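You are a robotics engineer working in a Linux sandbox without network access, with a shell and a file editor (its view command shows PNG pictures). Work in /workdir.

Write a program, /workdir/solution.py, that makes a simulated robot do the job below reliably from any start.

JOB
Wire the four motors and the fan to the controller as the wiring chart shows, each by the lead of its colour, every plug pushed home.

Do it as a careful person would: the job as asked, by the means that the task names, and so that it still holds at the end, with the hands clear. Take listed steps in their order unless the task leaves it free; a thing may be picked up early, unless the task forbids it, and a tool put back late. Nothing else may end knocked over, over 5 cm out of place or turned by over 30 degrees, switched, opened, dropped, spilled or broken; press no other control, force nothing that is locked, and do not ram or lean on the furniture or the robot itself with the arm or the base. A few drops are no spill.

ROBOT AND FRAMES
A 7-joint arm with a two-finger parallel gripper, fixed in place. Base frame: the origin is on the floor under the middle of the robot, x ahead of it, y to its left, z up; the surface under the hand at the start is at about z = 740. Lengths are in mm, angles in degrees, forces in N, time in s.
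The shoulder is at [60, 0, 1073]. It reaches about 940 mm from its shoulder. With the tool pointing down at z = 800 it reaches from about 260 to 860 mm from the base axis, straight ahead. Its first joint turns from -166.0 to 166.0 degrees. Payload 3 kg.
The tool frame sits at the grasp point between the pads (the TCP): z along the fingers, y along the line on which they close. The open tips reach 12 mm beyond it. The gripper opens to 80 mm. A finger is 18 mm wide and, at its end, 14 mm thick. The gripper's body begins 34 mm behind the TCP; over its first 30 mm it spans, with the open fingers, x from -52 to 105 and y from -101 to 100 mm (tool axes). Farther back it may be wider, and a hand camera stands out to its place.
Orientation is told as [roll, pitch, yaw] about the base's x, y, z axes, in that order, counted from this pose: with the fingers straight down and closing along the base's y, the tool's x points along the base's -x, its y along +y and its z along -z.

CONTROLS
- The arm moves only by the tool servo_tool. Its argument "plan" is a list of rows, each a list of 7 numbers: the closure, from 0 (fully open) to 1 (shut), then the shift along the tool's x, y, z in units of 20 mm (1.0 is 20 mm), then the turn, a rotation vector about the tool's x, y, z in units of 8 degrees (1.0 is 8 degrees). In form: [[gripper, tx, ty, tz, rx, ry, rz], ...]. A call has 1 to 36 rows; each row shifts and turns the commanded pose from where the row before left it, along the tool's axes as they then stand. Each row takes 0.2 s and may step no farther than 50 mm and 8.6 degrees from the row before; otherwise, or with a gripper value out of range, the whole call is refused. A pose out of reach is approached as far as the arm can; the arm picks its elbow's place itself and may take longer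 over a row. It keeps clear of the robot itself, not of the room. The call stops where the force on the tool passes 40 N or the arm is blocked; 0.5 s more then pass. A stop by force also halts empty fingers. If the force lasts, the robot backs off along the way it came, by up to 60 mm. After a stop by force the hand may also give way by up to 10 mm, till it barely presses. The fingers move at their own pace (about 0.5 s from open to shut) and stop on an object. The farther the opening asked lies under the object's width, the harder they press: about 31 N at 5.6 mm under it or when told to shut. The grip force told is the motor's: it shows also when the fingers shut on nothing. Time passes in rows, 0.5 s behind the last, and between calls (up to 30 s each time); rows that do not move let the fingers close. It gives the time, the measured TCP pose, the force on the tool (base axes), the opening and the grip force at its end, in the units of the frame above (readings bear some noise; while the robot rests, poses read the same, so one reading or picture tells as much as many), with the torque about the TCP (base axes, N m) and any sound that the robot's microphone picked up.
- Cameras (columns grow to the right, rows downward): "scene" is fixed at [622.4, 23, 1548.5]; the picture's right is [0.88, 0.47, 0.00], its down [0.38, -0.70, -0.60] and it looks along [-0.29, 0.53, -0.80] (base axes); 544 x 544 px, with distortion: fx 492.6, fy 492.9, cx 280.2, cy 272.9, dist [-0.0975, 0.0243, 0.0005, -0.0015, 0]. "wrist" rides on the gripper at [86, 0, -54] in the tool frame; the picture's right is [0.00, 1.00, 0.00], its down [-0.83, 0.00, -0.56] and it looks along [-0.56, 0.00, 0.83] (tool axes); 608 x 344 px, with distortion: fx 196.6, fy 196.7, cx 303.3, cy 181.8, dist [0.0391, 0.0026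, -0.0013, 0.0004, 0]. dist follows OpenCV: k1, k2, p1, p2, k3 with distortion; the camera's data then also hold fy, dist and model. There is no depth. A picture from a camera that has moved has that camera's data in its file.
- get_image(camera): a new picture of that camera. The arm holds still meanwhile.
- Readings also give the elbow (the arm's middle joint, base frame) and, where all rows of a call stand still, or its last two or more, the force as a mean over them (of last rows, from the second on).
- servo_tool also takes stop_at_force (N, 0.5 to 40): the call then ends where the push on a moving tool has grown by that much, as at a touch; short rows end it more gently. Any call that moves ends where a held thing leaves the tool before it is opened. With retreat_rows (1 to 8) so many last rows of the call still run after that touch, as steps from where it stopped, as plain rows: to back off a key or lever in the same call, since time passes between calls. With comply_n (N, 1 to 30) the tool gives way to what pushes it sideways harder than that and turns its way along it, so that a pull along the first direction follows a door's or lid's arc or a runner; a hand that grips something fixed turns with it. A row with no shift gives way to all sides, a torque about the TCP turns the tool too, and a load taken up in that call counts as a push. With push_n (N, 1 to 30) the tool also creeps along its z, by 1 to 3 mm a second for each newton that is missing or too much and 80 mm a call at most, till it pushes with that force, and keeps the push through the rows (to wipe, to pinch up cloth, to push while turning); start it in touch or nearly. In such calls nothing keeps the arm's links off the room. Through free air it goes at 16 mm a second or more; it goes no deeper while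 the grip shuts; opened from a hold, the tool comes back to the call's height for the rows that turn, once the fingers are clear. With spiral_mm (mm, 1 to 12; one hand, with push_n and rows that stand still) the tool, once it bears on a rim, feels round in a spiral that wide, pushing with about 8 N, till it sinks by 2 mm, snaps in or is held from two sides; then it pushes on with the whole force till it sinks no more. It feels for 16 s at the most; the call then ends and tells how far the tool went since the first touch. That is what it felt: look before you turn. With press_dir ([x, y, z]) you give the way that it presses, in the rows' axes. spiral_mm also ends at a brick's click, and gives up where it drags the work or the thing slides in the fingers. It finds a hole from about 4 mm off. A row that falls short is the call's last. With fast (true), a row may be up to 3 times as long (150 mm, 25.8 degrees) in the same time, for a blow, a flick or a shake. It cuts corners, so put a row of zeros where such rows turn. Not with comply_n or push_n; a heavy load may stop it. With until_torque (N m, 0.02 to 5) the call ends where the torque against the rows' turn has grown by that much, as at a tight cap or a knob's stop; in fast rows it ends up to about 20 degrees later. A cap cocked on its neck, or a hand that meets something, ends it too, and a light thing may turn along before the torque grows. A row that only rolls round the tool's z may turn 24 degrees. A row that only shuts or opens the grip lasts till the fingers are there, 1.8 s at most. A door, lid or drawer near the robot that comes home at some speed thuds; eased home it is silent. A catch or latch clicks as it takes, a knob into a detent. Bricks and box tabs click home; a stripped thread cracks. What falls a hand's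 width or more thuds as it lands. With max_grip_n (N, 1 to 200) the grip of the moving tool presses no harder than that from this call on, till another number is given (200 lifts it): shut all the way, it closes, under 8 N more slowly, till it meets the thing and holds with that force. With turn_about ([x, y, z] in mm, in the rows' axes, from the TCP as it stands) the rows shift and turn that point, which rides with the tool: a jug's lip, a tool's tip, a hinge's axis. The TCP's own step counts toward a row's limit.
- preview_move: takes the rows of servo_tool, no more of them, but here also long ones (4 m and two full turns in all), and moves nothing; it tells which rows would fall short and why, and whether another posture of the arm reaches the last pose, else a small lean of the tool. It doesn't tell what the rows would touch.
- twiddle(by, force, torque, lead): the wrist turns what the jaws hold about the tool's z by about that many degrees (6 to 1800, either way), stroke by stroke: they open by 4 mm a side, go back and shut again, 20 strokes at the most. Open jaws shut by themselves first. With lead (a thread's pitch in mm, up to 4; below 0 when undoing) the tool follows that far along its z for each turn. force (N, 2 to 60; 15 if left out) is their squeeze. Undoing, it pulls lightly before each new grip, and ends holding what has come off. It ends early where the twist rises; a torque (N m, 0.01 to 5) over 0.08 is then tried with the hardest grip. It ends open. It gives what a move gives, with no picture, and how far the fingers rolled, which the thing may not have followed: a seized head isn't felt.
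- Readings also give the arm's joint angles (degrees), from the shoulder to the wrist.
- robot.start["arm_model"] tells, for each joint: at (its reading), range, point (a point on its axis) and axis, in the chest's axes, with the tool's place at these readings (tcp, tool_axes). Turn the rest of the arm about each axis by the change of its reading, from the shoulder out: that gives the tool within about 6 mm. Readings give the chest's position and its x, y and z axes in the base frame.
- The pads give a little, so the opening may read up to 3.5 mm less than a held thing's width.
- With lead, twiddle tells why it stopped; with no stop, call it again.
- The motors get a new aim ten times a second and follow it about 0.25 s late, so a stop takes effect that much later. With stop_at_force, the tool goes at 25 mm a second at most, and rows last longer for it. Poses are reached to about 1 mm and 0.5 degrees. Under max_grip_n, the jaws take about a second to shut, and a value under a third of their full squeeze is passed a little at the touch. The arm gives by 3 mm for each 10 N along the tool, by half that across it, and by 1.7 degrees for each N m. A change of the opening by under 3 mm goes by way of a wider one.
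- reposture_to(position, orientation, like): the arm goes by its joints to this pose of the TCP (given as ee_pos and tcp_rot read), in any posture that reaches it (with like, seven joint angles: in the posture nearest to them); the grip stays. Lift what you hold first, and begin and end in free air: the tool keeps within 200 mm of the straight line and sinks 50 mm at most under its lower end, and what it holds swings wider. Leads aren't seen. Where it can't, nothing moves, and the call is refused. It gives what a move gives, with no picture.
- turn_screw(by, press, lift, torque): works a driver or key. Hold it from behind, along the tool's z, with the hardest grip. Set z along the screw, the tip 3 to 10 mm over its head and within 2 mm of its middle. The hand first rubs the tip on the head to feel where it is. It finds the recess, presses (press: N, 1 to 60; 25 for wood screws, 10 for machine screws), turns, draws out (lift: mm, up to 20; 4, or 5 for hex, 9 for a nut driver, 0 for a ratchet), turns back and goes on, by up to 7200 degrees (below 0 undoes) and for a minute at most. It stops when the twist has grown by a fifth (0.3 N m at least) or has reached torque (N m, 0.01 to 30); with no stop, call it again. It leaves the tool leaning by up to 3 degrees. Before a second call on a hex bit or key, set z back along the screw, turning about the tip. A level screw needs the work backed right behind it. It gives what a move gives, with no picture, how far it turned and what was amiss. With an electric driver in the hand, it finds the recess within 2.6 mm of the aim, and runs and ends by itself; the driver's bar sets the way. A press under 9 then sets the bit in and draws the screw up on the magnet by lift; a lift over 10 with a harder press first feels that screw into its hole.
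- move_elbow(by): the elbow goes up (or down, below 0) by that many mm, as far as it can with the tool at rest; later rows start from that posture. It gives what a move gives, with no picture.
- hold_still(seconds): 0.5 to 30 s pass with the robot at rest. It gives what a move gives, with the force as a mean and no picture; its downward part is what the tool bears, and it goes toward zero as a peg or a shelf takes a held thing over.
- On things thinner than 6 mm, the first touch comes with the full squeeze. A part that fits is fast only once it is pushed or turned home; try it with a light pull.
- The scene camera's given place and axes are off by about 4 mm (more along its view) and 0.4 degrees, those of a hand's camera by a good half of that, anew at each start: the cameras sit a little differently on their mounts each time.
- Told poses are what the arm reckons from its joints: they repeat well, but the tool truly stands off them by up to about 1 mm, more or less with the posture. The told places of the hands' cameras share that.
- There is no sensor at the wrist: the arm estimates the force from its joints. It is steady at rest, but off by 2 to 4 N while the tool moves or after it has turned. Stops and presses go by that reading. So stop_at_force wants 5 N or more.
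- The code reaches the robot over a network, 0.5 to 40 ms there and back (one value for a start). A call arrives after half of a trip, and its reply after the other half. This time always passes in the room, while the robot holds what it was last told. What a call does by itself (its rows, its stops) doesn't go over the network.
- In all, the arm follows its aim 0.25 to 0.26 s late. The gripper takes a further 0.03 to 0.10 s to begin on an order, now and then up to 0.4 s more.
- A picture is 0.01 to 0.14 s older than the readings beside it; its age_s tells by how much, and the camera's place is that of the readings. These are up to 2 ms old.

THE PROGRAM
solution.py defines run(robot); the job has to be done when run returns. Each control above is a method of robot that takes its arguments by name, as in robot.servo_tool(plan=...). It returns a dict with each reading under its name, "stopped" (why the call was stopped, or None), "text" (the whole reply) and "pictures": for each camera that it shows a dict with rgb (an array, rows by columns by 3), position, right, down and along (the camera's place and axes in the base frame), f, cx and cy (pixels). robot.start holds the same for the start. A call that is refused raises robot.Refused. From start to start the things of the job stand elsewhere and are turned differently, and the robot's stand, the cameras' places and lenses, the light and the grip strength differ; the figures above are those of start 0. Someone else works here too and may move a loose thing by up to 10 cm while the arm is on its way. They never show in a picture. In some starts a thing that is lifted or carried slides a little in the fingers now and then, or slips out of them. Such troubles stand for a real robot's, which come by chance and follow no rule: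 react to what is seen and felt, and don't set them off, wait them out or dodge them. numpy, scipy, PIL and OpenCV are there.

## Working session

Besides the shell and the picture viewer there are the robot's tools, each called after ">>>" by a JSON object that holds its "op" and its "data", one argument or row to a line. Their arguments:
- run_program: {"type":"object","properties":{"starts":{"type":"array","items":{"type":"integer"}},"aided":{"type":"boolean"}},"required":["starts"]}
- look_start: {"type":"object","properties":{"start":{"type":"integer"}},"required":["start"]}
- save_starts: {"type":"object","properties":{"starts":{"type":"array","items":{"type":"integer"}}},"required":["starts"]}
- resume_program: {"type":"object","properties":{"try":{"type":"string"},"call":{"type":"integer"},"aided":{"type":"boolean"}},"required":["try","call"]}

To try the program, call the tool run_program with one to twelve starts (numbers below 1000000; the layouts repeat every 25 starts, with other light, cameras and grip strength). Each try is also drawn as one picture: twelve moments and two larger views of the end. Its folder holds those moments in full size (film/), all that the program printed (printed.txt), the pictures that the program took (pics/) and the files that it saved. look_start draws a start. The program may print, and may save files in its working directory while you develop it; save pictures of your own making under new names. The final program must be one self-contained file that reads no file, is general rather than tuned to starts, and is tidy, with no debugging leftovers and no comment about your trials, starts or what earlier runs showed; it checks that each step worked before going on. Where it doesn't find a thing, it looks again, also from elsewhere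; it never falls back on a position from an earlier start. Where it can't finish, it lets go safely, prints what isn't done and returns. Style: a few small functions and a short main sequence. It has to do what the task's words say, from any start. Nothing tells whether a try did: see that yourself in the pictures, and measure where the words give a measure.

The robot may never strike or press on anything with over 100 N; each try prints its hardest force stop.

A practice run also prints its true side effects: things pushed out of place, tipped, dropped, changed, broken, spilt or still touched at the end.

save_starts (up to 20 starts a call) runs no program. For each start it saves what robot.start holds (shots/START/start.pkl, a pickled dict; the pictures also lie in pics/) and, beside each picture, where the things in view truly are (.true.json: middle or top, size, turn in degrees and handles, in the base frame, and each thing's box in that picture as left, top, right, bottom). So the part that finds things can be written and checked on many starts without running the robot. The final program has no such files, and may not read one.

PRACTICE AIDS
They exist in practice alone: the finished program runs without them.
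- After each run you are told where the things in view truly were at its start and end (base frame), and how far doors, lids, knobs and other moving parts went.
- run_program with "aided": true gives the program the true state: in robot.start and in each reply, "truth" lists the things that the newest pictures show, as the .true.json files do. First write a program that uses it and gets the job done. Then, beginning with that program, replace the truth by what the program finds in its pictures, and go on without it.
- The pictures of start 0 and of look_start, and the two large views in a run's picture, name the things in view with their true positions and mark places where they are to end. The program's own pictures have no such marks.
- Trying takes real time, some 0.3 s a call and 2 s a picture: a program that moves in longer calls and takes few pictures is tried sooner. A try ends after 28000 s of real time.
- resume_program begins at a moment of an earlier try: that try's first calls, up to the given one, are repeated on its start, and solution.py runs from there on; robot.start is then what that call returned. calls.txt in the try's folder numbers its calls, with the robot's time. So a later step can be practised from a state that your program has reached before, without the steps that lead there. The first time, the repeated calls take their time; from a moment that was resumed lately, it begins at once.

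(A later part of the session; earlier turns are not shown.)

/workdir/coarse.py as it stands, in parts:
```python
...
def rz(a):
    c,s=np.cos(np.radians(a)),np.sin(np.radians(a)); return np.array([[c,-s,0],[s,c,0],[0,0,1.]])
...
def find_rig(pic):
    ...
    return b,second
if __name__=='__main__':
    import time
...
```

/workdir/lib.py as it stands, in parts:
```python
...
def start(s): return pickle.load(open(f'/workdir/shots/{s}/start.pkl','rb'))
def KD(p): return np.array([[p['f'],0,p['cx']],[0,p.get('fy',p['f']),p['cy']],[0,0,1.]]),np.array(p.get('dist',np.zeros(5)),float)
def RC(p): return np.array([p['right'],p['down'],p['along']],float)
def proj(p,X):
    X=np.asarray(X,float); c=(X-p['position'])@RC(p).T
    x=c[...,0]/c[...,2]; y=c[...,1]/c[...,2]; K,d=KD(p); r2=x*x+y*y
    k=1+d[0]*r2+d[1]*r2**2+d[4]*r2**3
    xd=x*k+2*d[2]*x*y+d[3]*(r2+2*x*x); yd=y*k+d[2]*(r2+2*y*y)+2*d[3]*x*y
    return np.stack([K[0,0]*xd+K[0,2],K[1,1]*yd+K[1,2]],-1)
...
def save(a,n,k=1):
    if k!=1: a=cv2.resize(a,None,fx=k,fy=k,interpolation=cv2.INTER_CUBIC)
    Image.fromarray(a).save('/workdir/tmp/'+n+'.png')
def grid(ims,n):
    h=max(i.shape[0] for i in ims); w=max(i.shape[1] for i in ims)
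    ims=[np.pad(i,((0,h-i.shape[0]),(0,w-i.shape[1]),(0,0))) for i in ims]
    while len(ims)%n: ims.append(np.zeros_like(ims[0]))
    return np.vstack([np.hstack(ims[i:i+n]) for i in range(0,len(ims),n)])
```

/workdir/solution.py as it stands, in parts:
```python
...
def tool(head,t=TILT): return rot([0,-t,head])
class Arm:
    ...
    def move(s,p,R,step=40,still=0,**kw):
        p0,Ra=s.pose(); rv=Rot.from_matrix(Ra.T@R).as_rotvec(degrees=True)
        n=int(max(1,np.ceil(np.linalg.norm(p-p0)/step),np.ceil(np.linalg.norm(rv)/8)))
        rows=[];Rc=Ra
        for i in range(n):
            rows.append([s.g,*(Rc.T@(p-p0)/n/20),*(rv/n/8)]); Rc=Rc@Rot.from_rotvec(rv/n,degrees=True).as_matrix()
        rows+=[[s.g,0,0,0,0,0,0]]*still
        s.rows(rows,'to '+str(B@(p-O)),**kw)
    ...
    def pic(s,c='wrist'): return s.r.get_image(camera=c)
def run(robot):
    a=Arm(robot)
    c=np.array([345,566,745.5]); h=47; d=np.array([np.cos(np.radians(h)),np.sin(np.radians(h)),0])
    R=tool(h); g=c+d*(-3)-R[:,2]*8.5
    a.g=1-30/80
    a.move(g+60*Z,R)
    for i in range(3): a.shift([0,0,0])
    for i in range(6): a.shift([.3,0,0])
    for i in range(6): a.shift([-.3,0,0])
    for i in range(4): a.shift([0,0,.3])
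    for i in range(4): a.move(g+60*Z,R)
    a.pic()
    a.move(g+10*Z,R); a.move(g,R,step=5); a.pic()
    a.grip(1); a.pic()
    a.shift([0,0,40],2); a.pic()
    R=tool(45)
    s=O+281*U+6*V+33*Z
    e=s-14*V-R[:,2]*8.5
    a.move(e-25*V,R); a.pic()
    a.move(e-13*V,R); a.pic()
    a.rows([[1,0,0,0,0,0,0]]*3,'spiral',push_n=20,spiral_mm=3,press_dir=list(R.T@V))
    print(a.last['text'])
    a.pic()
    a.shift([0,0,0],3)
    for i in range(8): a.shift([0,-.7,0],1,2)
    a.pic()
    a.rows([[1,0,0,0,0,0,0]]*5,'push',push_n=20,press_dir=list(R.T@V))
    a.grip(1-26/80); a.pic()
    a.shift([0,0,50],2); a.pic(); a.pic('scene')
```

```bash
cd /workdir; python3 - <<'E'
import re
lib=open('lib.py').read()
co=open('coarse.py').read()
src=open('arm0.txt').read()+'import cv2,pickle\n'+lib[lib.index('def KD'):lib.index('def ray')]+co[co.index('def rz'):co.index('if __name__')]
src+='''
def run(robot):
    global O
    a=Arm(robot); a.rows=lambda rows,tag='',**kw: setattr(a,'last',robot.servo_tool(plan=[[float(x) for x in r] for r in rows]+[[a.g,0,0,0,0,0,0]],**kw))
    b,_=find_rig(robot.start['pictures']['scene']); O=np.r_[b[1:3],740]; log=[]
    def look(u,v,z,h,t,tag):
        a.move(O+u*U+v*V+z*Z,tool(45+h,t))
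        r=robot.get_image(camera='wrist')
        log.append(dict(tag=tag,pic=r['pictures']['wrist'],truth=r.get('truth'),tcp=a.last['ee_pos'],rot=a.last['tcp_rot'],opening=a.last['opening'],rig=O))
    look(-30,-110,220,0,-20,'over')
    look(-170,-100,150,0,-20,'left'); look(110,-100,150,0,-20,'right')
    look(170,-50,90,0,10,'rig'); look(170,-90,90,35,20,'rig'); look(60,-90,90,-35,20,'rig')
    look(0,-50,100,0,-15,'rig'); look(0,-60,80,0,25,'rig')
    look(-90,-90,90,35,10,'rig'); look(-190,-90,90,-35,10,'rig'); look(-220,-50,80,0,10,'rig')
    look(-220,-170,70,0,0,'fing')
    a.g=1-40/80; look(-60,-170,70,0,0,'fing')
    a.g=1-16/80; look(100,-170,70,0,0,'fing')
    pickle.dump(log,open('log.pkl','wb'))
'''
open('solution.py','w').write(src)
E
```

```text
(no output)
```

>>> {"op": "run_program", "data": {
  "starts": [0,1,2,3,4,5,6,7,9,14,20,21],
  "aided": true
}}

```text
start 0: the program ran to its end; ended at 33 s after 28 calls; force stops 0; side effects: none; picture: runs/006_start0/film.png
truly, at the start (base frame, mm): red lead middle [219.0, 605.0, 743.0]; red plug middle [309.0, 670.0, 745.0], turned -67.0 degrees; red plug middle [328.0, 625.0, 745.0], turned -67.0 degrees; yellow lead middle [144.0, 706.0, 743.0]; yellow plug middle [208.0, 798.0, 745.0], turned -47.0 degrees; yellow plug middle [240.0, 763.0, 745.0], turned -47.0 degrees; blue lead middle [289.0, 469.0, 743.0]; blue plug middle [345.0, 566.0, 745.0], turned -43.0 degrees; blue plug middle [380.0, 533.0, 745.0], turned -43.0 degrees; green lead middle [554.0, 277.0, 743.0]; green plug middle [578.0, 386.0, 745.0], turned -25.0 degrees; green plug middle [622.0, 366.0, 745.0], turned -25.0 degrees; white lead middle [327.0, 398.0, 743.0]; white plug middle [392.0, 489.0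, 745.0], turned -48.0 degrees; white plug middle [424.0, 454.0, 745.0], turned -48.0 degrees; orange pulley middle [-14.0, 742.0, 748.0], turned -45.0 degrees
truly, at the end (base frame, mm): red lead middle [219.0, 605.0, 743.0]; red plug middle [309.0, 670.0, 745.0], turned -67.0 degrees; red plug middle [328.0, 625.0, 745.0], turned -67.0 degrees; yellow lead middle [144.0, 706.0, 743.0]; yellow plug middle [208.0, 798.0, 745.0], turned -47.0 degrees; yellow plug middle [240.0, 763.0, 745.0], turned -47.0 degrees; blue lead middle [289.0, 469.0, 743.0]; blue plug middle [345.0, 566.0, 745.0], turned -43.0 degrees; blue plug middle [380.0, 533.0, 745.0], turned -43.0 degrees; green lead middle [554.0, 277.0, 743.0]; green plug middle [578.0, 386.0, 745.0], turned -25.0 degrees; green plug middle [622.0, 366.0, 745.0], turned -25.0 degrees; white lead middle [327.0, 398.0, 743.0]; white plug middle [392.0, 489.0, 745.0], turned -48.0 degrees; white plug middle [424.0, 454.0, 745.0], turned -48.0 degrees; bed carriage middle [675.0, 187.0, 768.0], turned -45.0 degrees

start 1: the program ran to its end; ended at 30 s after 28 calls; force stops 0; side effects: none; picture: runs/006_start1/film.png
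truly, at the start (base frame, mm): red lead middle [208.0, 549.0, 743.0]; red plug middle [299.0, 613.0, 745.0], turned -67.0 degrees; red plug middle [317.0, 569.0, 745.0], turned -67.0 degrees; yellow lead middle [108.0, 612.0, 743.0]; yellow plug middle [199.0, 678.0, 745.0], turned -67.0 degrees; yellow plug middle [218.0, 634.0, 745.0], turned -67.0 degrees; blue lead middle [304.0, 422.0, 743.0]; blue plug middle [360.0, 518.0, 745.0], turned -43.0 degrees; blue plug middle [395.0, 485.0, 745.0], turned -43.0 degrees; green lead middle [424.0, 183.0, 742.0]; green plug middle [444.0, 293.0, 745.0], turned -23.0 degrees; green plug middle [489.0, 275.0, 745.0], turned -23.0 degrees; white lead middle [462.0, 349.0, 743.0]; white plug middle [541.0, 423.0, 745.0], turned -53.0 degrees; white plug middle [571.0, 385.0, 745.0], turned -53.0 degrees; orange pulley middle [-14.0, 672.0, 748.0], turned -45.0 degrees
truly, at the end (base frame, mm): red lead middle [208.0, 549.0, 743.0]; red plug middle [299.0, 613.0, 745.0], turned -67.0 degrees; red plug middle [317.0, 569.0, 745.0], turned -67.0 degrees; yellow lead middle [108.0, 612.0, 743.0]; yellow plug middle [218.0, 634.0, 745.0], turned -67.0 degrees; blue lead middle [304.0, 422.0, 743.0]; blue plug middle [360.0, 518.0, 745.0], turned -43.0 degrees; blue plug middle [395.0, 485.0, 745.0], turned -43.0 degrees; green lead middle [424.0, 183.0, 742.0]; green plug middle [444.0, 293.0, 745.0], turned -23.0 degrees; green plug middle [489.0, 275.0, 745.0], turned -23.0 degrees; white lead middle [462.0, 349.0, 743.0]; white plug middle [541.0, 423.0, 745.0], turned -53.0 degrees; white plug middle [571.0, 385.0, 745.0], turned -53.0 degrees; bed carriage middle [675.0, 117.0, 768.0], turned -45.0 degrees; carriage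 rest middle [675.0, 117.0, 749.0], turned -45.0 degrees

start 2: the program ran to its end; ended at 31 s after 28 calls; force stops 0; side effects: none; picture: runs/006_start2/film.png
truly, at the start (base frame, mm): red lead middle [194.0, 524.0, 743.0]; red plug middle [221.0, 630.0, 745.0], turned -25.0 degrees; red plug middle [264.0, 612.0, 745.0], turned -27.0 degrees; yellow lead middle [73.0, 655.0, 743.0]; yellow plug middle [148.0, 738.0, 745.0], turned -55.0 degrees; yellow plug middle [176.0, 699.0, 745.0], turned -55.0 degrees; blue lead middle [236.0, 443.0, 759.0]; blue plug middle [304.0, 529.0, 748.0], turned 117.0 degrees; blue plug middle [313.0, 515.0, 749.0], turned 40.0 degrees; green lead middle [430.0, 301.0, 743.0]; green plug middle [461.0, 409.0, 745.0], turned -28.0 degrees; green plug middle [503.0, 386.0, 745.0], turned -28.0 degrees; white lead middle [324.0, 451.0, 743.0]; white plug middle [411.0, 522.0, 745.0], turned -61.0 degrees; white plug middle [432.0, 479.0, 745.0], turned -63.0 degrees
truly, at the end (base frame, mm): red lead middle [194.0, 524.0, 743.0]; red plug middle [221.0, 630.0, 745.0], turned -25.0 degrees; red plug middle [264.0, 612.0, 745.0], turned -27.0 degrees; yellow lead middle [73.0, 655.0, 743.0]; yellow plug middle [148.0, 738.0, 745.0], turned -55.0 degrees; yellow plug middle [176.0, 699.0, 745.0], turned -55.0 degrees; blue lead middle [236.0, 443.0, 759.0]; blue plug middle [304.0, 529.0, 748.0], turned 117.0 degrees; blue plug middle [313.0, 515.0, 749.0], turned 40.0 degrees; green lead middle [430.0, 301.0, 743.0]; green plug middle [461.0, 409.0, 745.0], turned -28.0 degrees; green plug middle [503.0, 386.0, 745.0], turned -28.0 degrees; white lead middle [324.0, 451.0, 743.0]; white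 plug middle [411.0, 522.0, 745.0], turned -61.0 degrees; white plug middle [432.0, 479.0, 745.0], turned -63.0 degrees; bed carriage middle [605.0, 187.0, 768.0], turned -45.0 degrees

start 3: the program ran to its end; ended at 31 s after 28 calls; force stops 0; side effects: none; picture: runs/006_start3/film.png
truly, at the start (base frame, mm): red lead middle [173.0, 477.0, 743.0]; red plug middle [232.0, 571.0, 745.0], turned -44.0 degrees; red plug middle [267.0, 538.0, 745.0], turned -44.0 degrees; yellow lead middle [70.0, 515.0, 743.0]; yellow plug middle [129.0, 610.0, 745.0], turned -44.0 degrees; yellow plug middle [163.0, 577.0, 745.0], turned -44.0 degrees; blue lead middle [333.0, 355.0, 743.0]; blue plug middle [344.0, 466.0, 745.0], turned -17.0 degrees; blue plug middle [390.0, 451.0, 745.0], turned -18.0 degrees; green lead middle [491.0, 233.0, 743.0]; green plug middle [582.0, 298.0, 745.0], turned -67.0 degrees; green plug middle [601.0, 254.0, 745.0], turned -67.0 degrees; white lead middle [363.0, 270.0, 743.0]; white plug middle [421.0, 366.0, 745.0], turned -42.0 degrees; white plug middle [455.0, 333.0, 745.0], turned -44.0 degrees
truly, at the end (base frame, mm): red lead middle [173.0, 477.0, 743.0]; red plug middle [232.0, 571.0, 745.0], turned -44.0 degrees; red plug middle [267.0, 538.0, 745.0], turned -44.0 degrees; yellow lead middle [70.0, 515.0, 743.0]; yellow plug middle [129.0, 610.0, 745.0], turned -44.0 degrees; yellow plug middle [163.0, 577.0, 745.0], turned -44.0 degrees; blue lead middle [333.0, 355.0, 743.0]; blue plug middle [344.0, 466.0, 745.0], turned -17.0 degrees; blue plug middle [390.0, 451.0, 745.0], turned -18.0 degrees; green lead middle [491.0, 233.0, 743.0]; green plug middle [582.0, 298.0, 745.0], turned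 -67.0 degrees; green plug middle [601.0, 254.0, 745.0], turned -67.0 degrees; white lead middle [363.0, 270.0, 743.0]; white plug middle [421.0, 366.0, 745.0], turned -42.0 degrees; white plug middle [455.0, 333.0, 745.0], turned -44.0 degrees; bed carriage middle [640.0, 81.0, 768.0], turned -45.0 degrees

start 4: the program ran to its end; ended at 30 s after 28 calls; force stops 0; side effects: none; picture: runs/006_start4/film.png
truly, at the start (base frame, mm): red lead middle [167.0, 616.0, 744.0]; red plug middle [273.0, 694.0, 745.0], turned -64.0 degrees; red plug middle [261.0, 524.0, 745.0], turned -122.0 degrees; yellow lead middle [167.0, 624.0, 745.0]; yellow plug middle [228.0, 733.0, 746.0], turned -42.0 degrees; yellow plug middle [275.0, 645.0, 745.0], turned -54.0 degrees; blue lead middle [309.0, 393.0, 743.0]; blue plug middle [384.0, 476.0, 745.0], turned -55.0 degrees; blue plug middle [412.0, 437.0, 745.0], turned -55.0 degrees; green lead middle [442.0, 281.0, 743.0]; green plug middle [528.0, 352.0, 745.0], turned -63.0 degrees; green plug middle [550.0, 310.0, 745.0], turned -63.0 degrees; white lead middle [381.0, 322.0, 743.0]; white plug middle [446.0, 413.0, 745.0], turned -49.0 degrees; white plug middle [478.0, 377.0, 745.0], turned -49.0 degrees
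truly, at the end (base frame, mm): red lead middle [167.0, 616.0, 744.0]; red plug middle [273.0, 694.0, 745.0], turned -64.0 degrees; red plug middle [261.0, 524.0, 745.0], turned -122.0 degrees; yellow lead middle [167.0, 624.0, 745.0]; yellow plug middle [228.0, 733.0, 746.0], turned -42.0 degrees; yellow plug middle [275.0, 645.0, 745.0], turned -54.0 degrees; blue lead middle [309.0, 393.0, 743.0]; blue plug middle [384.0, 476.0, 745.0], turned -55.0 degrees; blue plug middle [412.0, 437.0, 745.0], turned -55.0 degrees; green lead middle [442.0, 281.0, 743.0]; green plug middle [528.0, 352.0, 745.0], turned -63.0 degrees; green plug middle [550.0, 310.0, 745.0], turned -63.0 degrees; white lead middle [381.0, 322.0, 743.0]; white plug middle [446.0, 413.0, 745.0], turned -49.0 degrees; white plug middle [478.0, 377.0, 745.0], turned -49.0 degrees; bed carriage middle [675.0, 117.0, 768.0], turned -45.0 degrees

start 5: the program ran to its end; ended at 30 s after 28 calls; force stops 0; side effects: none; picture: runs/006_start5/film.png
truly, at the start (base frame, mm): red lead middle [213.0, 518.0, 743.0]; red plug middle [309.0, 574.0, 745.0], turned -72.0 degrees; red plug middle [324.0, 528.0, 746.0], turned -72.0 degrees; yellow lead middle [142.0, 651.0, 743.0]; yellow plug middle [208.0, 741.0, 745.0], turned -49.0 degrees; yellow plug middle [240.0, 705.0, 745.0], turned -49.0 degrees; blue lead middle [339.0, 495.0, 743.0]; blue plug middle [362.0, 607.0, 745.0], turned -47.0 degrees; blue plug middle [395.0, 572.0, 745.0], turned -47.0 degrees; green lead middle [539.0, 218.0, 743.0]; green plug middle [561.0, 328.0, 745.0], turned -24.0 degrees; green plug middle [605.0, 308.0, 745.0], turned -24.0 degrees; white lead middle [418.0, 294.0, 743.0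]; white plug middle [421.0, 406.0, 745.0], turned -14.0 degrees; white plug middle [468.0, 395.0, 745.0], turned -14.0 degrees; bed carriage middle [675.0, 117.0, 768.0], turned -45.0 degrees
truly, at the end (base frame, mm): red lead middle [213.0, 518.0, 743.0]; red plug middle [309.0, 574.0, 745.0], turned -72.0 degrees; red plug middle [324.0, 528.0, 746.0], turned -72.0 degrees; yellow lead middle [142.0, 651.0, 743.0]; yellow plug middle [208.0, 741.0, 745.0], turned -49.0 degrees; yellow plug middle [240.0, 705.0, 745.0], turned -49.0 degrees; blue lead middle [339.0, 495.0, 743.0]; blue plug middle [362.0, 607.0, 745.0], turned -47.0 degrees; blue plug middle [395.0, 572.0, 745.0], turned -47.0 degrees; green lead middle [539.0, 218.0, 743.0]; green plug middle [561.0, 328.0, 745.0], turned -24.0 degrees; green plug middle [605.0, 308.0, 745.0], turned -24.0 degrees; white lead middle [418.0, 294.0, 743.0]; white plug middle [421.0, 406.0, 745.0], turned -14.0 degrees; white plug middle [468.0, 395.0, 745.0], turned -14.0 degrees; bed carriage middle [675.0, 117.0, 768.0], turned -45.0 degrees

start 6: the program ran to its end; ended at 31 s after 28 calls; force stops 0; side effects: none; picture: runs/006_start6/film.png
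truly, at the start (base frame, mm): red lead middle [187.0, 562.0, 743.0]; red plug middle [244.0, 658.0, 745.0], turned -43.0 degrees; red plug middle [279.0, 626.0, 745.0], turned -43.0 degrees; yellow lead middle [14.0, 536.0, 743.0]; yellow plug middle [69.0, 634.0, 745.0], turned -42.0 degrees; yellow plug middle [105.0, 602.0, 745.0], turned -42.0 degrees; blue lead middle [236.0, 501.0, 743.0]; blue plug middle [321.0, 574.0, 745.0], turned -62.0 degrees; blue plug middle [343.0, 532.0, 745.0], turned -62.0 degrees; green lead middle [430.0, 315.0, 744.0]; green plug middle [503.0, 401.0, 746.0], turned -48.0 degrees; green plug middle [529.0, 364.0, 745.0], turned -55.0 degrees; white lead middle [389.0, 334.0, 745.0]; white plug middle [318.0, 429.0, 745.0], turned 20.0 degrees; white plug middle [437.0, 450.0, 745.0], turned -14.0 degrees; orange pulley middle [-120.0, 707.0, 748.0], turned -45.0 degrees
truly, at the end (base frame, mm): red lead middle [187.0, 562.0, 743.0]; red plug middle [244.0, 658.0, 745.0], turned -43.0 degrees; red plug middle [279.0, 626.0, 745.0], turned -43.0 degrees; blue lead middle [236.0, 501.0, 743.0]; blue plug middle [321.0, 574.0, 745.0], turned -62.0 degrees; blue plug middle [343.0, 532.0, 745.0], turned -62.0 degrees; green lead middle [430.0, 315.0, 744.0]; green plug middle [503.0, 401.0, 746.0], turned -48.0 degrees; green plug middle [529.0, 364.0, 745.0], turned -55.0 degrees; white lead middle [389.0, 334.0, 745.0]; white plug middle [318.0, 429.0, 745.0], turned 20.0 degrees; bed carriage middle [569.0, 152.0, 768.0], turned -45.0 degrees; cable bracket middle [689.0, 265.0, 747.0], turned -45.0 degrees; wiring chart middle [479.0, 770.0, 873.0], turned -58.0 degrees

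start 7: the program ran to its end; ended at 32 s after 28 calls; force stops 0; side effects: none; picture: runs/006_start7/film.png
truly, at the start (base frame, mm): red lead middle [221.0, 572.0, 744.0]; red plug middle [210.0, 687.0, 746.0], turned -5.0 degrees; red plug middle [274.0, 671.0, 745.0], turned -15.0 degrees; yellow lead middle [211.0, 671.0, 743.0]; yellow plug middle [252.0, 776.0, 745.0], turned -33.0 degrees; yellow plug middle [291.0, 748.0, 745.0], turned -32.0 degrees; blue lead middle [352.0, 498.0, 743.0]; blue plug middle [375.0, 607.0, 745.0], turned -24.0 degrees; blue plug middle [419.0, 587.0, 745.0], turned -24.0 degrees; green lead middle [446.0, 359.0, 743.0]; green plug middle [509.0, 444.0, 745.0], turned -56.0 degrees; green plug middle [553.0, 412.0, 745.0], turned -55.0 degrees; white lead middle [337.0, 418.0, 744.0]; white plug middle [364.0, 527.0, 746.0], turned -27.0 degrees; white plug middle [409.0, 505.0, 745.0], turned -27.0 degrees
truly, at the end (base frame, mm): red lead middle [221.0, 572.0, 744.0]; red plug middle [210.0, 687.0, 746.0], turned -5.0 degrees; red plug middle [274.0, 671.0, 745.0], turned -15.0 degrees; yellow lead middle [211.0, 671.0, 743.0]; yellow plug middle [252.0, 776.0, 745.0], turned -33.0 degrees; yellow plug middle [291.0, 748.0, 745.0], turned -32.0 degrees; blue lead middle [352.0, 498.0, 743.0]; blue plug middle [375.0, 607.0, 745.0], turned -24.0 degrees; blue plug middle [419.0, 587.0, 745.0], turned -24.0 degrees; green lead middle [446.0, 359.0, 743.0]; green plug middle [509.0, 444.0, 745.0], turned -56.0 degrees; green plug middle [553.0, 412.0, 745.0], turned -55.0 degrees; white lead middle [337.0, 418.0, 744.0]; white plug middle [364.0, 527.0, 746.0], turned -27.0 degrees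; white plug middle [409.0, 505.0, 745.0], turned -27.0 degrees; bed carriage middle [640.0, 223.0, 768.0], turned -45.0 degrees

start 9: the program ran to its end; ended at 31 s after 28 calls; force stops 0; side effects: none; picture: runs/006_start9/film.png
truly, at the start (base frame, mm): red lead middle [176.0, 648.0, 743.0]; red plug middle [253.0, 716.0, 745.0], turned -62.0 degrees; red plug middle [275.0, 674.0, 745.0], turned -62.0 degrees; yellow lead middle [16.0, 555.0, 741.0]; yellow plug middle [91.0, 638.0, 745.0], turned -55.0 degrees; yellow plug middle [119.0, 599.0, 746.0], turned -55.0 degrees; blue lead middle [182.0, 513.0, 743.0]; blue plug middle [233.0, 613.0, 745.0], turned -40.0 degrees; blue plug middle [270.0, 582.0, 745.0], turned -40.0 degrees; green lead middle [362.0, 306.0, 743.0]; green plug middle [409.0, 408.0, 745.0], turned -37.0 degrees; green plug middle [447.0, 379.0, 745.0], turned -37.0 degrees; white lead middle [356.0, 437.0, 743.0]; white plug middle [399.0, 540.0, 745.0], turned -35.0 degrees; white plug middle [438.0, 513.0, 745.0], turned -35.0 degrees
truly, at the end (base frame, mm): red lead middle [176.0, 648.0, 743.0]; red plug middle [253.0, 716.0, 745.0], turned -62.0 degrees; red plug middle [275.0, 674.0, 745.0], turned -62.0 degrees; yellow lead middle [16.0, 555.0, 741.0]; yellow plug middle [91.0, 638.0, 745.0], turned -55.0 degrees; yellow plug middle [119.0, 599.0, 746.0], turned -55.0 degrees; blue lead middle [182.0, 513.0, 743.0]; blue plug middle [233.0, 613.0, 745.0], turned -40.0 degrees; blue plug middle [270.0, 582.0, 745.0], turned -40.0 degrees; green lead middle [362.0, 306.0, 743.0]; green plug middle [409.0, 408.0, 745.0], turned -37.0 degrees; green plug middle [447.0, 379.0, 745.0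], turned -37.0 degrees; white lead middle [356.0, 437.0, 743.0]; white plug middle [399.0, 540.0, 745.0], turned -35.0 degrees; white plug middle [438.0, 513.0, 745.0], turned -35.0 degrees; bed carriage middle [569.0, 223.0, 768.0], turned -45.0 degrees

start 14: the program ran to its end; ended at 31 s after 28 calls; force stops 0; side effects: none; picture: runs/006_start14/film.png
truly, at the start (base frame, mm): red lead middle [295.0, 527.0, 743.0]; red plug middle [311.0, 635.0, 745.0], turned -18.0 degrees; red plug middle [343.0, 626.0, 745.0], turned -14.0 degrees; yellow lead middle [173.0, 645.0, 743.0]; yellow plug middle [205.0, 752.0, 745.0], turned -29.0 degrees; yellow plug middle [247.0, 729.0, 745.0], turned -29.0 degrees; blue lead middle [344.0, 397.0, 744.0]; blue plug middle [322.0, 501.0, 747.0], turned -5.0 degrees; blue plug middle [406.0, 504.0, 746.0], turned -23.0 degrees; green lead middle [546.0, 248.0, 743.0]; green plug middle [543.0, 360.0, 745.0], turned -11.0 degrees; green plug middle [590.0, 351.0, 745.0], turned -11.0 degrees; white lead middle [358.0, 428.0, 744.0]; white plug middle [460.0, 485.0, 745.0], turned -75.0 degrees; white plug middle [468.0, 422.0, 746.0], turned -75.0 degrees; bed carriage middle [640.0, 152.0, 768.0], turned -45.0 degrees
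truly, at the end (base frame, mm): red lead middle [295.0, 527.0, 743.0]; red plug middle [311.0, 635.0, 745.0], turned -18.0 degrees; red plug middle [343.0, 626.0, 745.0], turned -14.0 degrees; yellow lead middle [173.0, 645.0, 743.0]; yellow plug middle [205.0, 752.0, 745.0], turned -29.0 degrees; yellow plug middle [247.0, 729.0, 745.0], turned -29.0 degrees; blue lead middle [344.0, 397.0, 744.0]; blue plug middle [322.0, 501.0, 747.0], turned -5.0 degrees; blue plug middle [406.0, 504.0, 746.0], turned -23.0 degrees; green lead middle [546.0, 248.0, 743.0]; green plug middle [543.0, 360.0, 745.0], turned -11.0 degrees; green plug middle [590.0, 351.0, 745.0], turned -11.0 degrees; white lead middle [358.0, 428.0, 744.0]; white plug middle [460.0, 485.0, 745.0], turned -75.0 degrees; white plug middle [468.0, 422.0, 746.0], turned -75.0 degrees; bed carriage middle [640.0, 152.0, 768.0], turned -45.0 degrees

start 20: the program ran to its end; ended at 30 s after 28 calls; force stops 0; side effects: none; picture: runs/006_start20/film.png
truly, at the start (base frame, mm): red lead middle [97.0, 528.0, 743.0]; red plug middle [146.0, 628.0, 745.0], turned -38.0 degrees; red plug middle [185.0, 599.0, 745.0], turned -40.0 degrees; yellow lead middle [-20.0, 514.0, 741.0]; yellow plug middle [47.0, 605.0, 745.0], turned -42.0 degrees; yellow plug middle [55.0, 587.0, 745.0], turned -33.0 degrees; blue lead middle [190.0, 479.0, 743.0]; blue plug middle [262.0, 566.0, 745.0], turned -48.0 degrees; blue plug middle [287.0, 531.0, 745.0], turned -48.0 degrees; green lead middle [330.0, 251.0, 743.0]; green plug middle [366.0, 357.0, 745.0], turned -31.0 degrees; green plug middle [407.0, 332.0, 745.0], turned -31.0 degrees; white lead middle [270.0, 450.0, 743.0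]; white plug middle [357.0, 519.0, 745.0], turned -59.0 degrees; white plug middle [378.0, 478.0, 745.0], turned -65.0 degrees; orange pulley middle [-120.0, 707.0, 748.0], turned -45.0 degrees
truly, at the end (base frame, mm): red lead middle [97.0, 528.0, 743.0]; red plug middle [185.0, 599.0, 745.0], turned -40.0 degrees; yellow lead middle [-20.0, 514.0, 741.0]; yellow plug middle [47.0, 605.0, 745.0], turned -42.0 degrees; yellow plug middle [55.0, 587.0, 745.0], turned -33.0 degrees; blue lead middle [190.0, 479.0, 743.0]; blue plug middle [262.0, 566.0, 745.0], turned -48.0 degrees; blue plug middle [287.0, 531.0, 745.0], turned -48.0 degrees; green lead middle [330.0, 251.0, 743.0]; green plug middle [366.0, 357.0, 745.0], turned -31.0 degrees; green plug middle [407.0, 332.0, 745.0], turned -31.0 degrees; white lead middle [270.0, 450.0, 743.0]; white plug middle [357.0, 519.0, 745.0], turned -59.0 degrees; bed carriage middle [569.0, 152.0, 768.0], turned -45.0 degrees; carriage rest middle [569.0, 152.0, 749.0], turned -45.0 degrees; wiring chart middle [560.0, 657.0, 873.0], turned -47.0 degrees

start 21: the program ran to its end; ended at 33 s after 28 calls; force stops 0; side effects: none; picture: runs/006_start21/film.png
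truly, at the start (base frame, mm): red lead middle [392.0, 509.0, 744.0]; red plug middle [396.0, 622.0, 745.0], turned -13.0 degrees; red plug middle [442.0, 606.0, 745.0], turned -13.0 degrees; yellow lead middle [215.0, 663.0, 743.0]; yellow plug middle [303.0, 732.0, 745.0], turned -64.0 degrees; yellow plug middle [324.0, 689.0, 745.0], turned -64.0 degrees; blue lead middle [377.0, 466.0, 749.0]; blue plug middle [461.0, 541.0, 747.0], turned -60.0 degrees; blue plug middle [483.0, 495.0, 746.0], turned -67.0 degrees; green lead middle [608.0, 324.0, 743.0]; green plug middle [711.0, 368.0, 745.0], turned -79.0 degrees; green plug middle [720.0, 320.0, 745.0], turned -79.0 degrees; white lead middle [440.0, 484.0, 745.0]; white plug middle [540.0, 541.0, 745.0], turned -71.0 degrees; white plug middle [548.0, 492.0, 746.0], turned -72.0 degrees; orange pulley middle [92.0, 707.0, 748.0], turned -45.0 degrees
truly, at the end (base frame, mm): red lead middle [392.0, 509.0, 744.0]; red plug middle [396.0, 622.0, 745.0], turned -13.0 degrees; red plug middle [442.0, 606.0, 745.0], turned -13.0 degrees; yellow lead middle [215.0, 663.0, 743.0]; yellow plug middle [303.0, 732.0, 745.0], turned -64.0 degrees; blue lead middle [377.0, 466.0, 749.0]; blue plug middle [461.0, 541.0, 747.0], turned -60.0 degrees; blue plug middle [483.0, 495.0, 746.0], turned -67.0 degrees; green lead middle [608.0, 324.0, 743.0]; green plug middle [711.0, 368.0, 745.0], turned -79.0 degrees; green plug middle [720.0, 320.0, 745.0], turned -79.0 degrees; white lead middle [440.0, 484.0, 745.0]; white plug middle [540.0, 541.0, 745.0], turned -71.0 degrees; white plug middle [548.0, 492.0, 746.0], turned -72.0 degrees; bed carriage middle [781.0, 152.0, 768.0], turned -45.0 degrees; carriage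 rest middle [781.0, 152.0, 749.0], turned -45.0 degrees
```

```bash
cd /workdir; ls runs/*/log.pkl
```

```text
runs/006_start0/log.pkl
runs/006_start1/log.pkl
runs/006_start14/log.pkl
runs/006_start2/log.pkl
runs/006_start20/log.pkl
runs/006_start21/log.pkl
runs/006_start3/log.pkl
runs/006_start4/log.pkl
runs/006_start5/log.pkl
runs/006_start6/log.pkl
runs/006_start7/log.pkl
runs/006_start9/log.pkl
```

```bash
cd /workdir; cat >> lib.py <<'E'
def log6(s): return pickle.load(open(f'/workdir/runs/006_start{s}/log.pkl','rb'))
S6=[0,1,2,3,4,5,6,7,9,14,20,21]
E
python3 -c "
from lib import *
ims=[log6(s)[0]['pic']['rgb'][::-1,::-1] for s in (2,4,9,14,20,21)]
a=grid(ims,3)
z=[cv2.resize(log6(s)[i]['pic']['rgb'][::-1,::-1][30:130,180:430],None,fx=3.6,fy=3.6,interpolation=cv2.INTER_CUBIC) for s,i in ((1,11),(5,12))]
save(grid([a,np.hstack(z)],1)[:688+360],'a')
"
```

```text
(no output)
```

View /workdir/tmp/a.png

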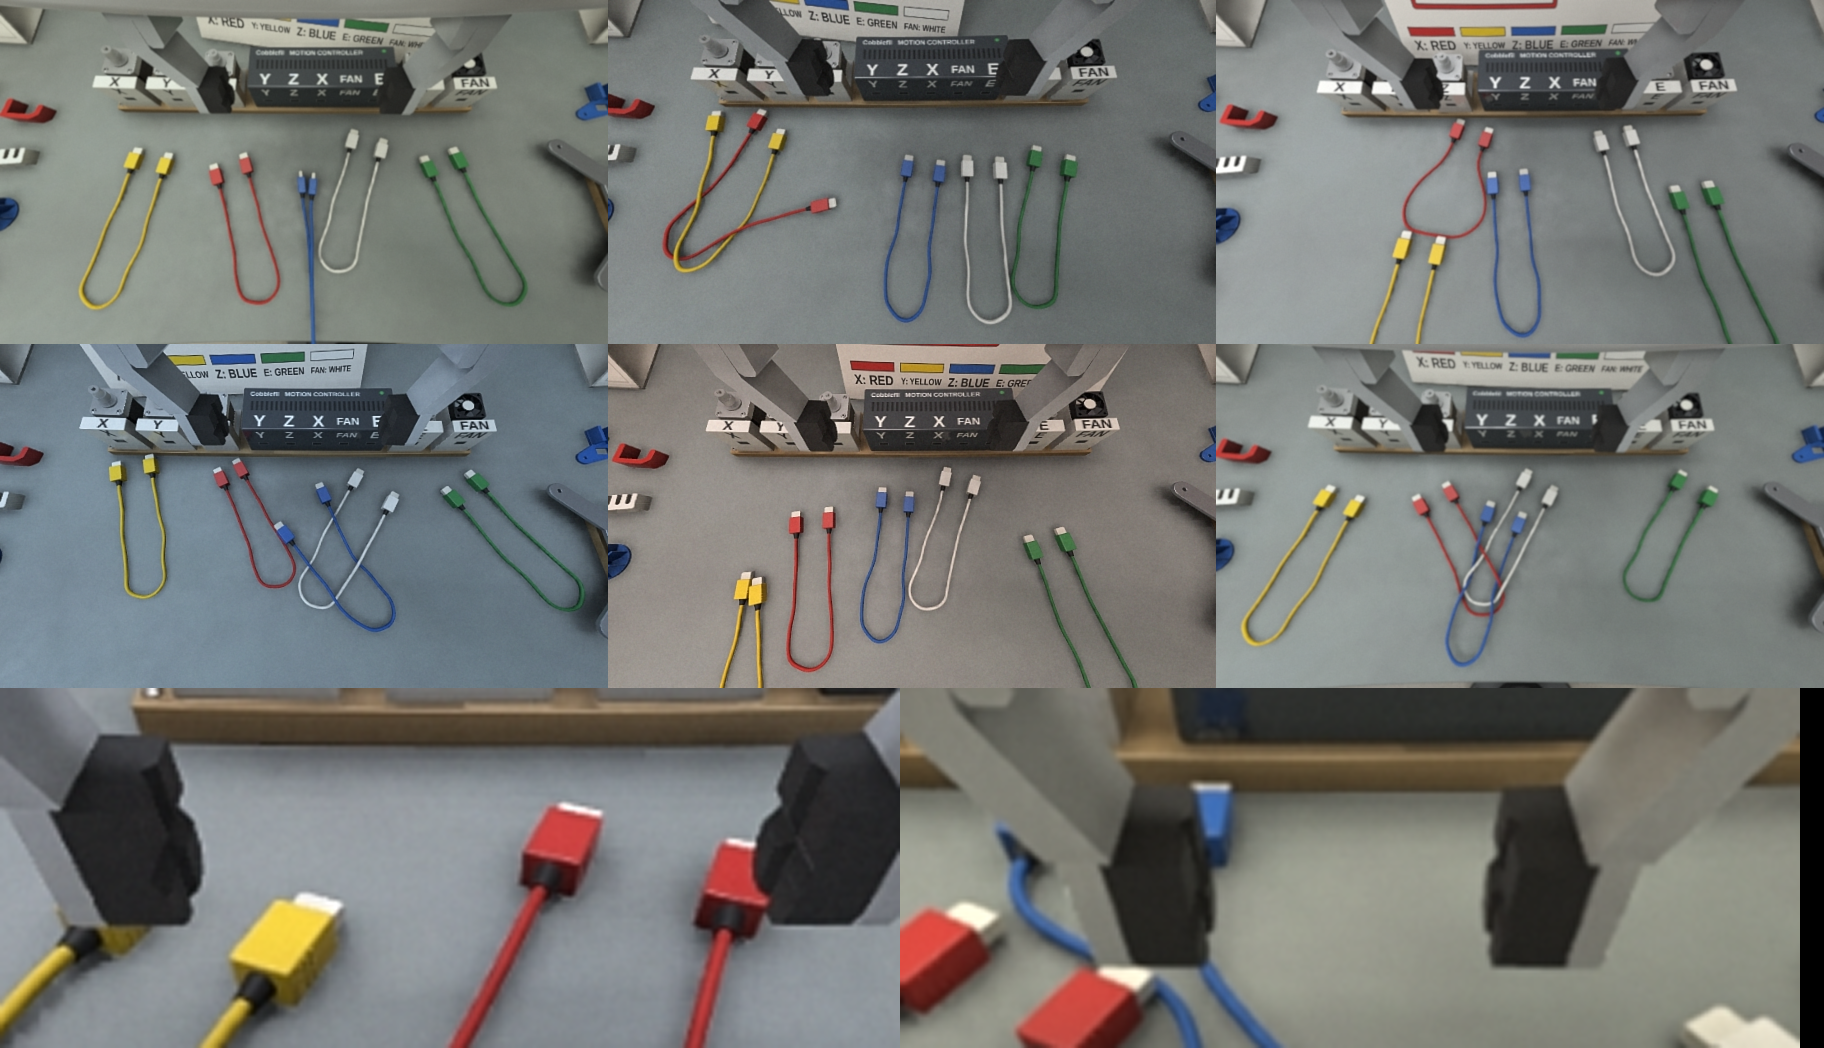

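```bash
cd /workdir; cat > ba.py <<'E'
from coarse import *
np.set_printoptions(suppress=True,linewidth=200,precision=2)
def fixcam(p,c):
    q=dict(p); R=RC(p); Q=Rot.from_rotvec(c[3:],degrees=True).as_matrix().T@R
    q['position']=p['position']+c[:3]@R; q['right'],q['down'],q['along']=Q; return q
def seg(a,b,n,normal=(0,0,0),bright=(0,0,0)):
    a,b=np.array(a,float),np.array(b,float); t=(np.arange(n)+.5)/n
    return np.c_[a+t[:,None]*(b-a),np.tile(np.r_[(b-a)/np.linalg.norm(b-a),normal,bright],(n,1))]
D0=dict(h0=-285,h1=-217,h2=-149,h3=143,h4=211,hw=27,ht=62,hd=18,sz=36,sw=6.6,sh=3,cw=103,ct=68,cv=0,bt=10,bv=-8,cu=0)
def rig_edges(d):
    E=[]; F=(0,-1,0); T=(0,0,1)
    for i in range(5):
        h=d[f'h{i}']; w=d['hw']; t=d['ht']; z=d['sz']; a=d['sw']; b=d['sh']
        E+=[seg((h-24,0,t),(h+24,0,t),6,F,(0,0,1)),seg((h-24,d['hd'],t),(h+24,d['hd'],t),6,T,(0,-1,0)),seg((h-24,0,d['bt']),(h+24,0,d['bt']),4,F)]
        for s in (-1,1):
            E+=[seg((h+s*w,2,t),(h+s*w,16,t),3,T,(-s,0,0)),seg((h+s*w,0,14),(h+s*w,0,58),5,F),
                seg((h-4.5,0,z+s*b),(h+4.5,0,z+s*b),4,F,(0,0,s)),seg((h+s*a,0,z-1.5),(h+s*a,0,z+1.5),3,F,(s,0,0))]
    w=d['cw']; v=d['cv']
    E+=[seg((-98,v,d['bt']),(98,v,d['bt']),16,F,(0,0,-1)),seg((-315,d['bv'],0),(240,d['bv'],0),40,F,(0,0,-1)),seg((-315,d['bv'],d['bt']),(240,d['bv'],d['bt']),30,F,(0,0,1))]
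    for s in (-1,1): E+=[seg((d['cu']+s*w,v+2,14),(d['cu']+s*w,v+2,60),5,F,(s,0,0))]
    return np.vstack(E)
def place(E,R,t): return np.c_[E[:,:3]@R.T+t,E[:,3:6]@R.T,E[:,6:9]@R.T,E[:,9:]@R.T]
def measure(p,E,reach):
    uv=proj(p,E[:,:3]); t=proj(p,E[:,:3]+.1*E[:,3:6])-uv; t/=np.linalg.norm(t,axis=1)[:,None]; n=t[:,::-1]*[1,-1]
    pol=np.sign(((proj(p,E[:,:3]+.1*E[:,9:])-uv)*n).sum(1))
    s=np.arange(-reach-.5,reach+.51,.25)
    m=np.clip(uv[:,None]+s[None,:,None]*n[:,None],-9,9999).astype('float32')
    prof=sum(cv2.remap(p['lin'],m[...,0]+k*t[:,:1].astype('float32'),m[...,1]+k*t[:,1:].astype('float32'),cv2.INTER_CUBIC,borderValue=[np.nan]*3) for k in (-.7,0,.7))/3
    g=(prof[:,4:]-prof[:,:-4])/(prof.mean((1,2))[:,None,None]+20); s=s[2:-2]
    mag=np.sqrt((g**2).mean(-1))*(g.mean(-1)*pol[:,None]>=0)
    mag=np.nan_to_num(mag); peak=(mag[:,1:-1]>=mag[:,2:])&(mag[:,1:-1]>mag[:,:-2])
    sc=mag[:,1:-1]*peak*np.exp(-.5*(s[1:-1]/reach)**2*2); k=sc.argmax(1)+1; i=np.arange(len(k))
    a,b,c=mag[i,k-1],mag[i,k],mag[i,k+1]; off=s[k]+.125*(a-c)/np.minimum(a-2*b+c,-1e-9)
    view=p['position']-E[:,:3]; view/=np.linalg.norm(view,axis=1)[:,None]
    vis=(((view*E[:,6:9]).sum(1)>.15)|~E[:,6:9].any(1))&(-view@p['along']>.5)
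    w=vis*(sc.max(1)>0)*np.clip(b/.08,0,1)**2
    return uv+np.clip(off,-reach,reach)[:,None]*n,n,w
def fit(model,x0,sig,reaches,steps=None):
    x=np.array(x0,float); sig=np.array(sig,float)
    for reach in reaches:
        M=[measure(p,E,reach) for p,E in model(x)]
        w0=np.concatenate([m[2] for m in M])
        res=lambda x: np.concatenate([((proj(p,E[:,:3])-m[0])*m[1]).sum(1) for (p,E),m in zip(model(x),M)])
        r=np.where(w0>0,res(x),0); J=np.array([(res(x+d)-res(x-d))/.02 for d in np.eye(len(x))*.01]).T; J[w0==0]=0; dx=np.zeros(len(x))
        for it in range(6):
            e=r+J@dx; w=w0/(1+(e/(reach/4))**2)**2
            H=J.T@(J*w[:,None])+np.diag(1/sig**2)
            dx=np.linalg.solve(H,-J.T@(w*r)-(x-x0)/sig**2)
        x+=dx
    return x,e,w0,np.sqrt(np.diag(np.linalg.inv(H)))
def draw(p,E,k=3):
    im=cv2.resize(p['rgb'],None,fx=k,fy=k,interpolation=cv2.INTER_CUBIC)
    for q in proj(p,E[:,:3]):
        if abs(q).max()<2000: cv2.circle(im,tuple(int(round(v*8)) for v in (q+.5)*k-.5),8,(255,0,255),-1,cv2.LINE_AA,3)
    return im
if __name__=='__main__':
    keys=list(D0); out={}
    for s in S6:
        L=log6(s); pics=[l['pic'] for l in L[:11]]
        for p in pics: p['lin']=p['rgb'].astype('float32')
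        def model(x,pp=pics):
            d=dict(zip(keys,x[10:])) if len(x)>10 else D0
            E=place(rig_edges(d),rz(x[3]),x[:3]); return [(fixcam(p,x[4:10]),E) for p in pp]
        x0=np.r_[L[0]['rig'],315,np.zeros(6)]
        x,e,w,sd=fit(lambda x:model(x,pics[:3]),x0,[10,10,3,2,2,2,2,.3,.3,.3],[8,6,4,3])
        x0[:4]=x[:4]
        x,e,w,sd=fit(model,x0,[10,10,3,2,3,3,3,.5,.5,.5],[6,4,3,3,2,2])
        x,e,w,sd=fit(model,np.r_[x,list(D0.values())],np.r_[[10,10,3,2,3,3,3,.5,.5,.5],np.ones(len(keys))*2],[4,3,3,2,2,1.5])
        print(s,x[:10],np.median(abs(e[w>.5])).round(2),pics[0]['cx'],pics[0]['cy']); out[s]=x
    print(sd[:10])
    X=np.array(list(out.values()))
    for i,k in enumerate(keys): print(k,X[:,10+i].mean().round(2),X[:,10+i].std().round(2),end=' | ')
    pickle.dump(out,open('tmp/ba.pkl','wb'))
    save(draw(*model(x)[4]),'a')
E
python3 ba.py
```

```text
0 [483.93 596.42 740.59 314.97   1.38   0.03  -0.88  -0.15  -0.06  -0.04] 0.19 303.3 181.8
1 [482.66 528.76 741.35 315.08   7.4   -3.69   1.66  -0.01  -0.35   0.07] 0.26 303.3 181.8
2 [425.79 594.94 742.03 313.82  -1.92   0.68  -1.79   0.34  -0.51   0.47] 0.4 303.3 181.8
3 [448.22 491.65 741.03 314.98   1.52   0.03   2.77   0.05   0.07   0.05] 0.19 303.3 181.8
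4 [484.11 525.51 741.63 314.94   0.79  -2.3    7.76  -0.18   0.03   0.15] 0.23 303.3 181.8
5 [502.91 537.96 742.33 315.01   1.15   2.08  -1.91   0.27  -0.23   0.14] 0.38 303.3 181.8
6 [375.38 572.78 742.31 314.85   0.25   1.81  -4.01   0.09   0.2   -0.22] 0.28 303.3 181.8
7 [443.97 642.23 742.42 314.96  -1.13   1.34  -1.4   -0.04   0.2   -0.16] 0.3 303.3 181.8
9 [376.37 655.3  741.17 314.65   1.25  -0.48  -0.09  -0.01   0.02   0.4 ] 0.41 303.3 181.8
14 [464.37 558.46 744.45 314.87  -0.34   1.37  -4.37  -0.1   -0.09   0.17] 0.27 303.3 181.8
20 [378.13 562.71 740.78 314.98   0.61   1.42  -0.75  -0.17  -0.03   0.14] 0.19 303.3 181.8
21 [590.72 562.65 742.02 314.96   0.3    0.88  -5.98   0.16  -0.11  -0.16] 0.21 303.3 181.8
[0.61 0.6  0.26 0.02 0.24 0.27 0.21 0.04 0.03 0.02]
h0 -284.76 0.44 | h1 -216.34 0.66 | h2 -148.47 0.92 | h3 142.48 0.66 | h4 210.08 1.01 | hw 27.1 0.5 | ht 61.49 0.61 | hd 18.18 0.67 | sz 35.72 0.89 | sw 6.68 0.36 | sh 2.99 0.41 | cw 103.88 0.8 | ct 68.0 0.0 | cv 0.88 1.27 | bt 9.93 0.66 | bv -5.29 1.93 | cu 0.02 0.6 | 
```

```bash
cd /workdir; cat > ba2.py <<'E'
from ba import *
D0.update(h0=-285,h1=-217,h2=-149,h3=143,h4=211,hw=27,ht=62,hd=18,sz=36,sw=6.6,sh=3,cw=104,cv=0,bt=10,bv=-6)
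keys=list(D0); out={}; prev=pickle.load(open('tmp/ba.pkl','rb'))
for s in S6:
    L=log6(s); pics=[l['pic'] for l in L[:11]]
    for p in pics: p['lin']=p['rgb'].astype('float32')
    def lens(p,y):
        q=dict(p); q['f']=p['f']+y[0]; q['fy']=p['fy']+y[0]; q['dist']=p['dist']+[y[1]/100,0,0,0,0]; return q
    def model(x,pp=pics):
        d=dict(zip(keys,x[12:])) if len(x)>12 else D0
        E=place(rig_edges(d),rz(x[3]),x[:3]); return [(lens(fixcam(p,x[4:10]),x[10:12]),E) for p in pp]
    best=None
    for dv in (0,-3,3):
        x0=np.r_[prev[s][:2]+dv*.7,740,315,np.zeros(8)]
        x,e,w,sd=fit(model,x0,[10,10,.3,2,4,4,4,.5,.5,.5,1e-3,1e-3],[8,8,6,6,4,4,3,3,2,2])
        q=(w/(1+(e/.4)**2)).sum()
        if best is None or q>best[0]: best=q,x
    x=best[1]
    x,e,w,sd=fit(model,np.r_[x,list(D0.values())],np.r_[[10,10,3,2,3,3,3,.5,.5,.5,2,1],np.ones(len(keys))*2],[3,3,2,2,1.5])
    print(s,x[:12],np.median(abs(e[w>.5])).round(2)); out[s]=x
print(sd[:12])
X=np.array(list(out.values()))
for i,k in enumerate(keys): print(k,np.median(X[:,12+i]).round(2),X[:,12+i].std().round(2),end=' | ')
pickle.dump(out,open('tmp/ba2.pkl','wb'))
save(draw(*model(x)[4]),'a')
E
python3 ba2.py
```

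```text
0 [483.95 596.41 740.55 314.96   1.37   0.08  -1.08  -0.14  -0.06  -0.04  -0.14   0.1 ] 0.18
1 [482.63 528.79 741.4  315.09   7.42  -4.06   1.64  -0.08  -0.34   0.06   0.26  -0.01] 0.23
2 [431.27 593.56 739.6  312.91  -0.14   6.93  -0.11   0.79  -1.37   1.47   0.3   -0.03] 0.4
3 [448.23 491.71 741.18 314.98   1.44  -0.06   2.44   0.01   0.09   0.05   0.48   0.04] 0.18
4 [484.21 525.58 740.67 314.96   0.83  -2.     7.28  -0.19   0.02   0.14  -0.1    0.03] 0.19
5 [502.53 537.78 740.79 315.03   1.34   1.5   -2.02   0.25  -0.32   0.18   0.14   0.26] 0.39
6 [374.59 568.57 740.51 314.89   1.04  -1.66  -2.45   0.1    0.05  -0.23  -0.35  -0.18] 0.3
7 [447.61 633.87 742.15 315.05   0.02  -0.47   2.07  -0.07  -0.11  -0.15   0.51  -0.05] 0.24
9 [381.02 658.75 738.66 313.92   2.38  10.94   2.75   0.06  -0.79   0.83  -0.36   0.27] 0.35
14 [461.42 553.54 742.17 314.89  -1.41  -2.67  -1.57  -0.17   0.21   0.1    0.27  -0.49] 0.29
20 [378.15 562.63 741.23 314.97   0.58   1.31  -0.79  -0.17  -0.03   0.15   0.01   0.02] 0.17
21 [590.8  562.53 741.87 314.97   0.33   1.01  -5.74   0.19  -0.12  -0.16  -0.32  -0.09] 0.19
[0.6  0.6  0.26 0.02 0.24 0.3  0.42 0.06 0.03 0.02 0.45 0.09]
h0 -284.73 0.51 | h1 -216.61 0.37 | h2 -148.52 0.64 | h3 142.3 0.64 | h4 210.26 0.78 | hw 26.95 0.46 | ht 61.78 0.73 | hd 18.17 0.4 | sz 35.44 0.85 | sw 6.81 0.3 | sh 3.02 0.33 | cw 103.77 0.51 | ct 68.0 0.0 | cv 0.44 1.14 | bt 10.34 0.48 | bv -4.29 1.19 | cu 0.19 0.4 | 
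```

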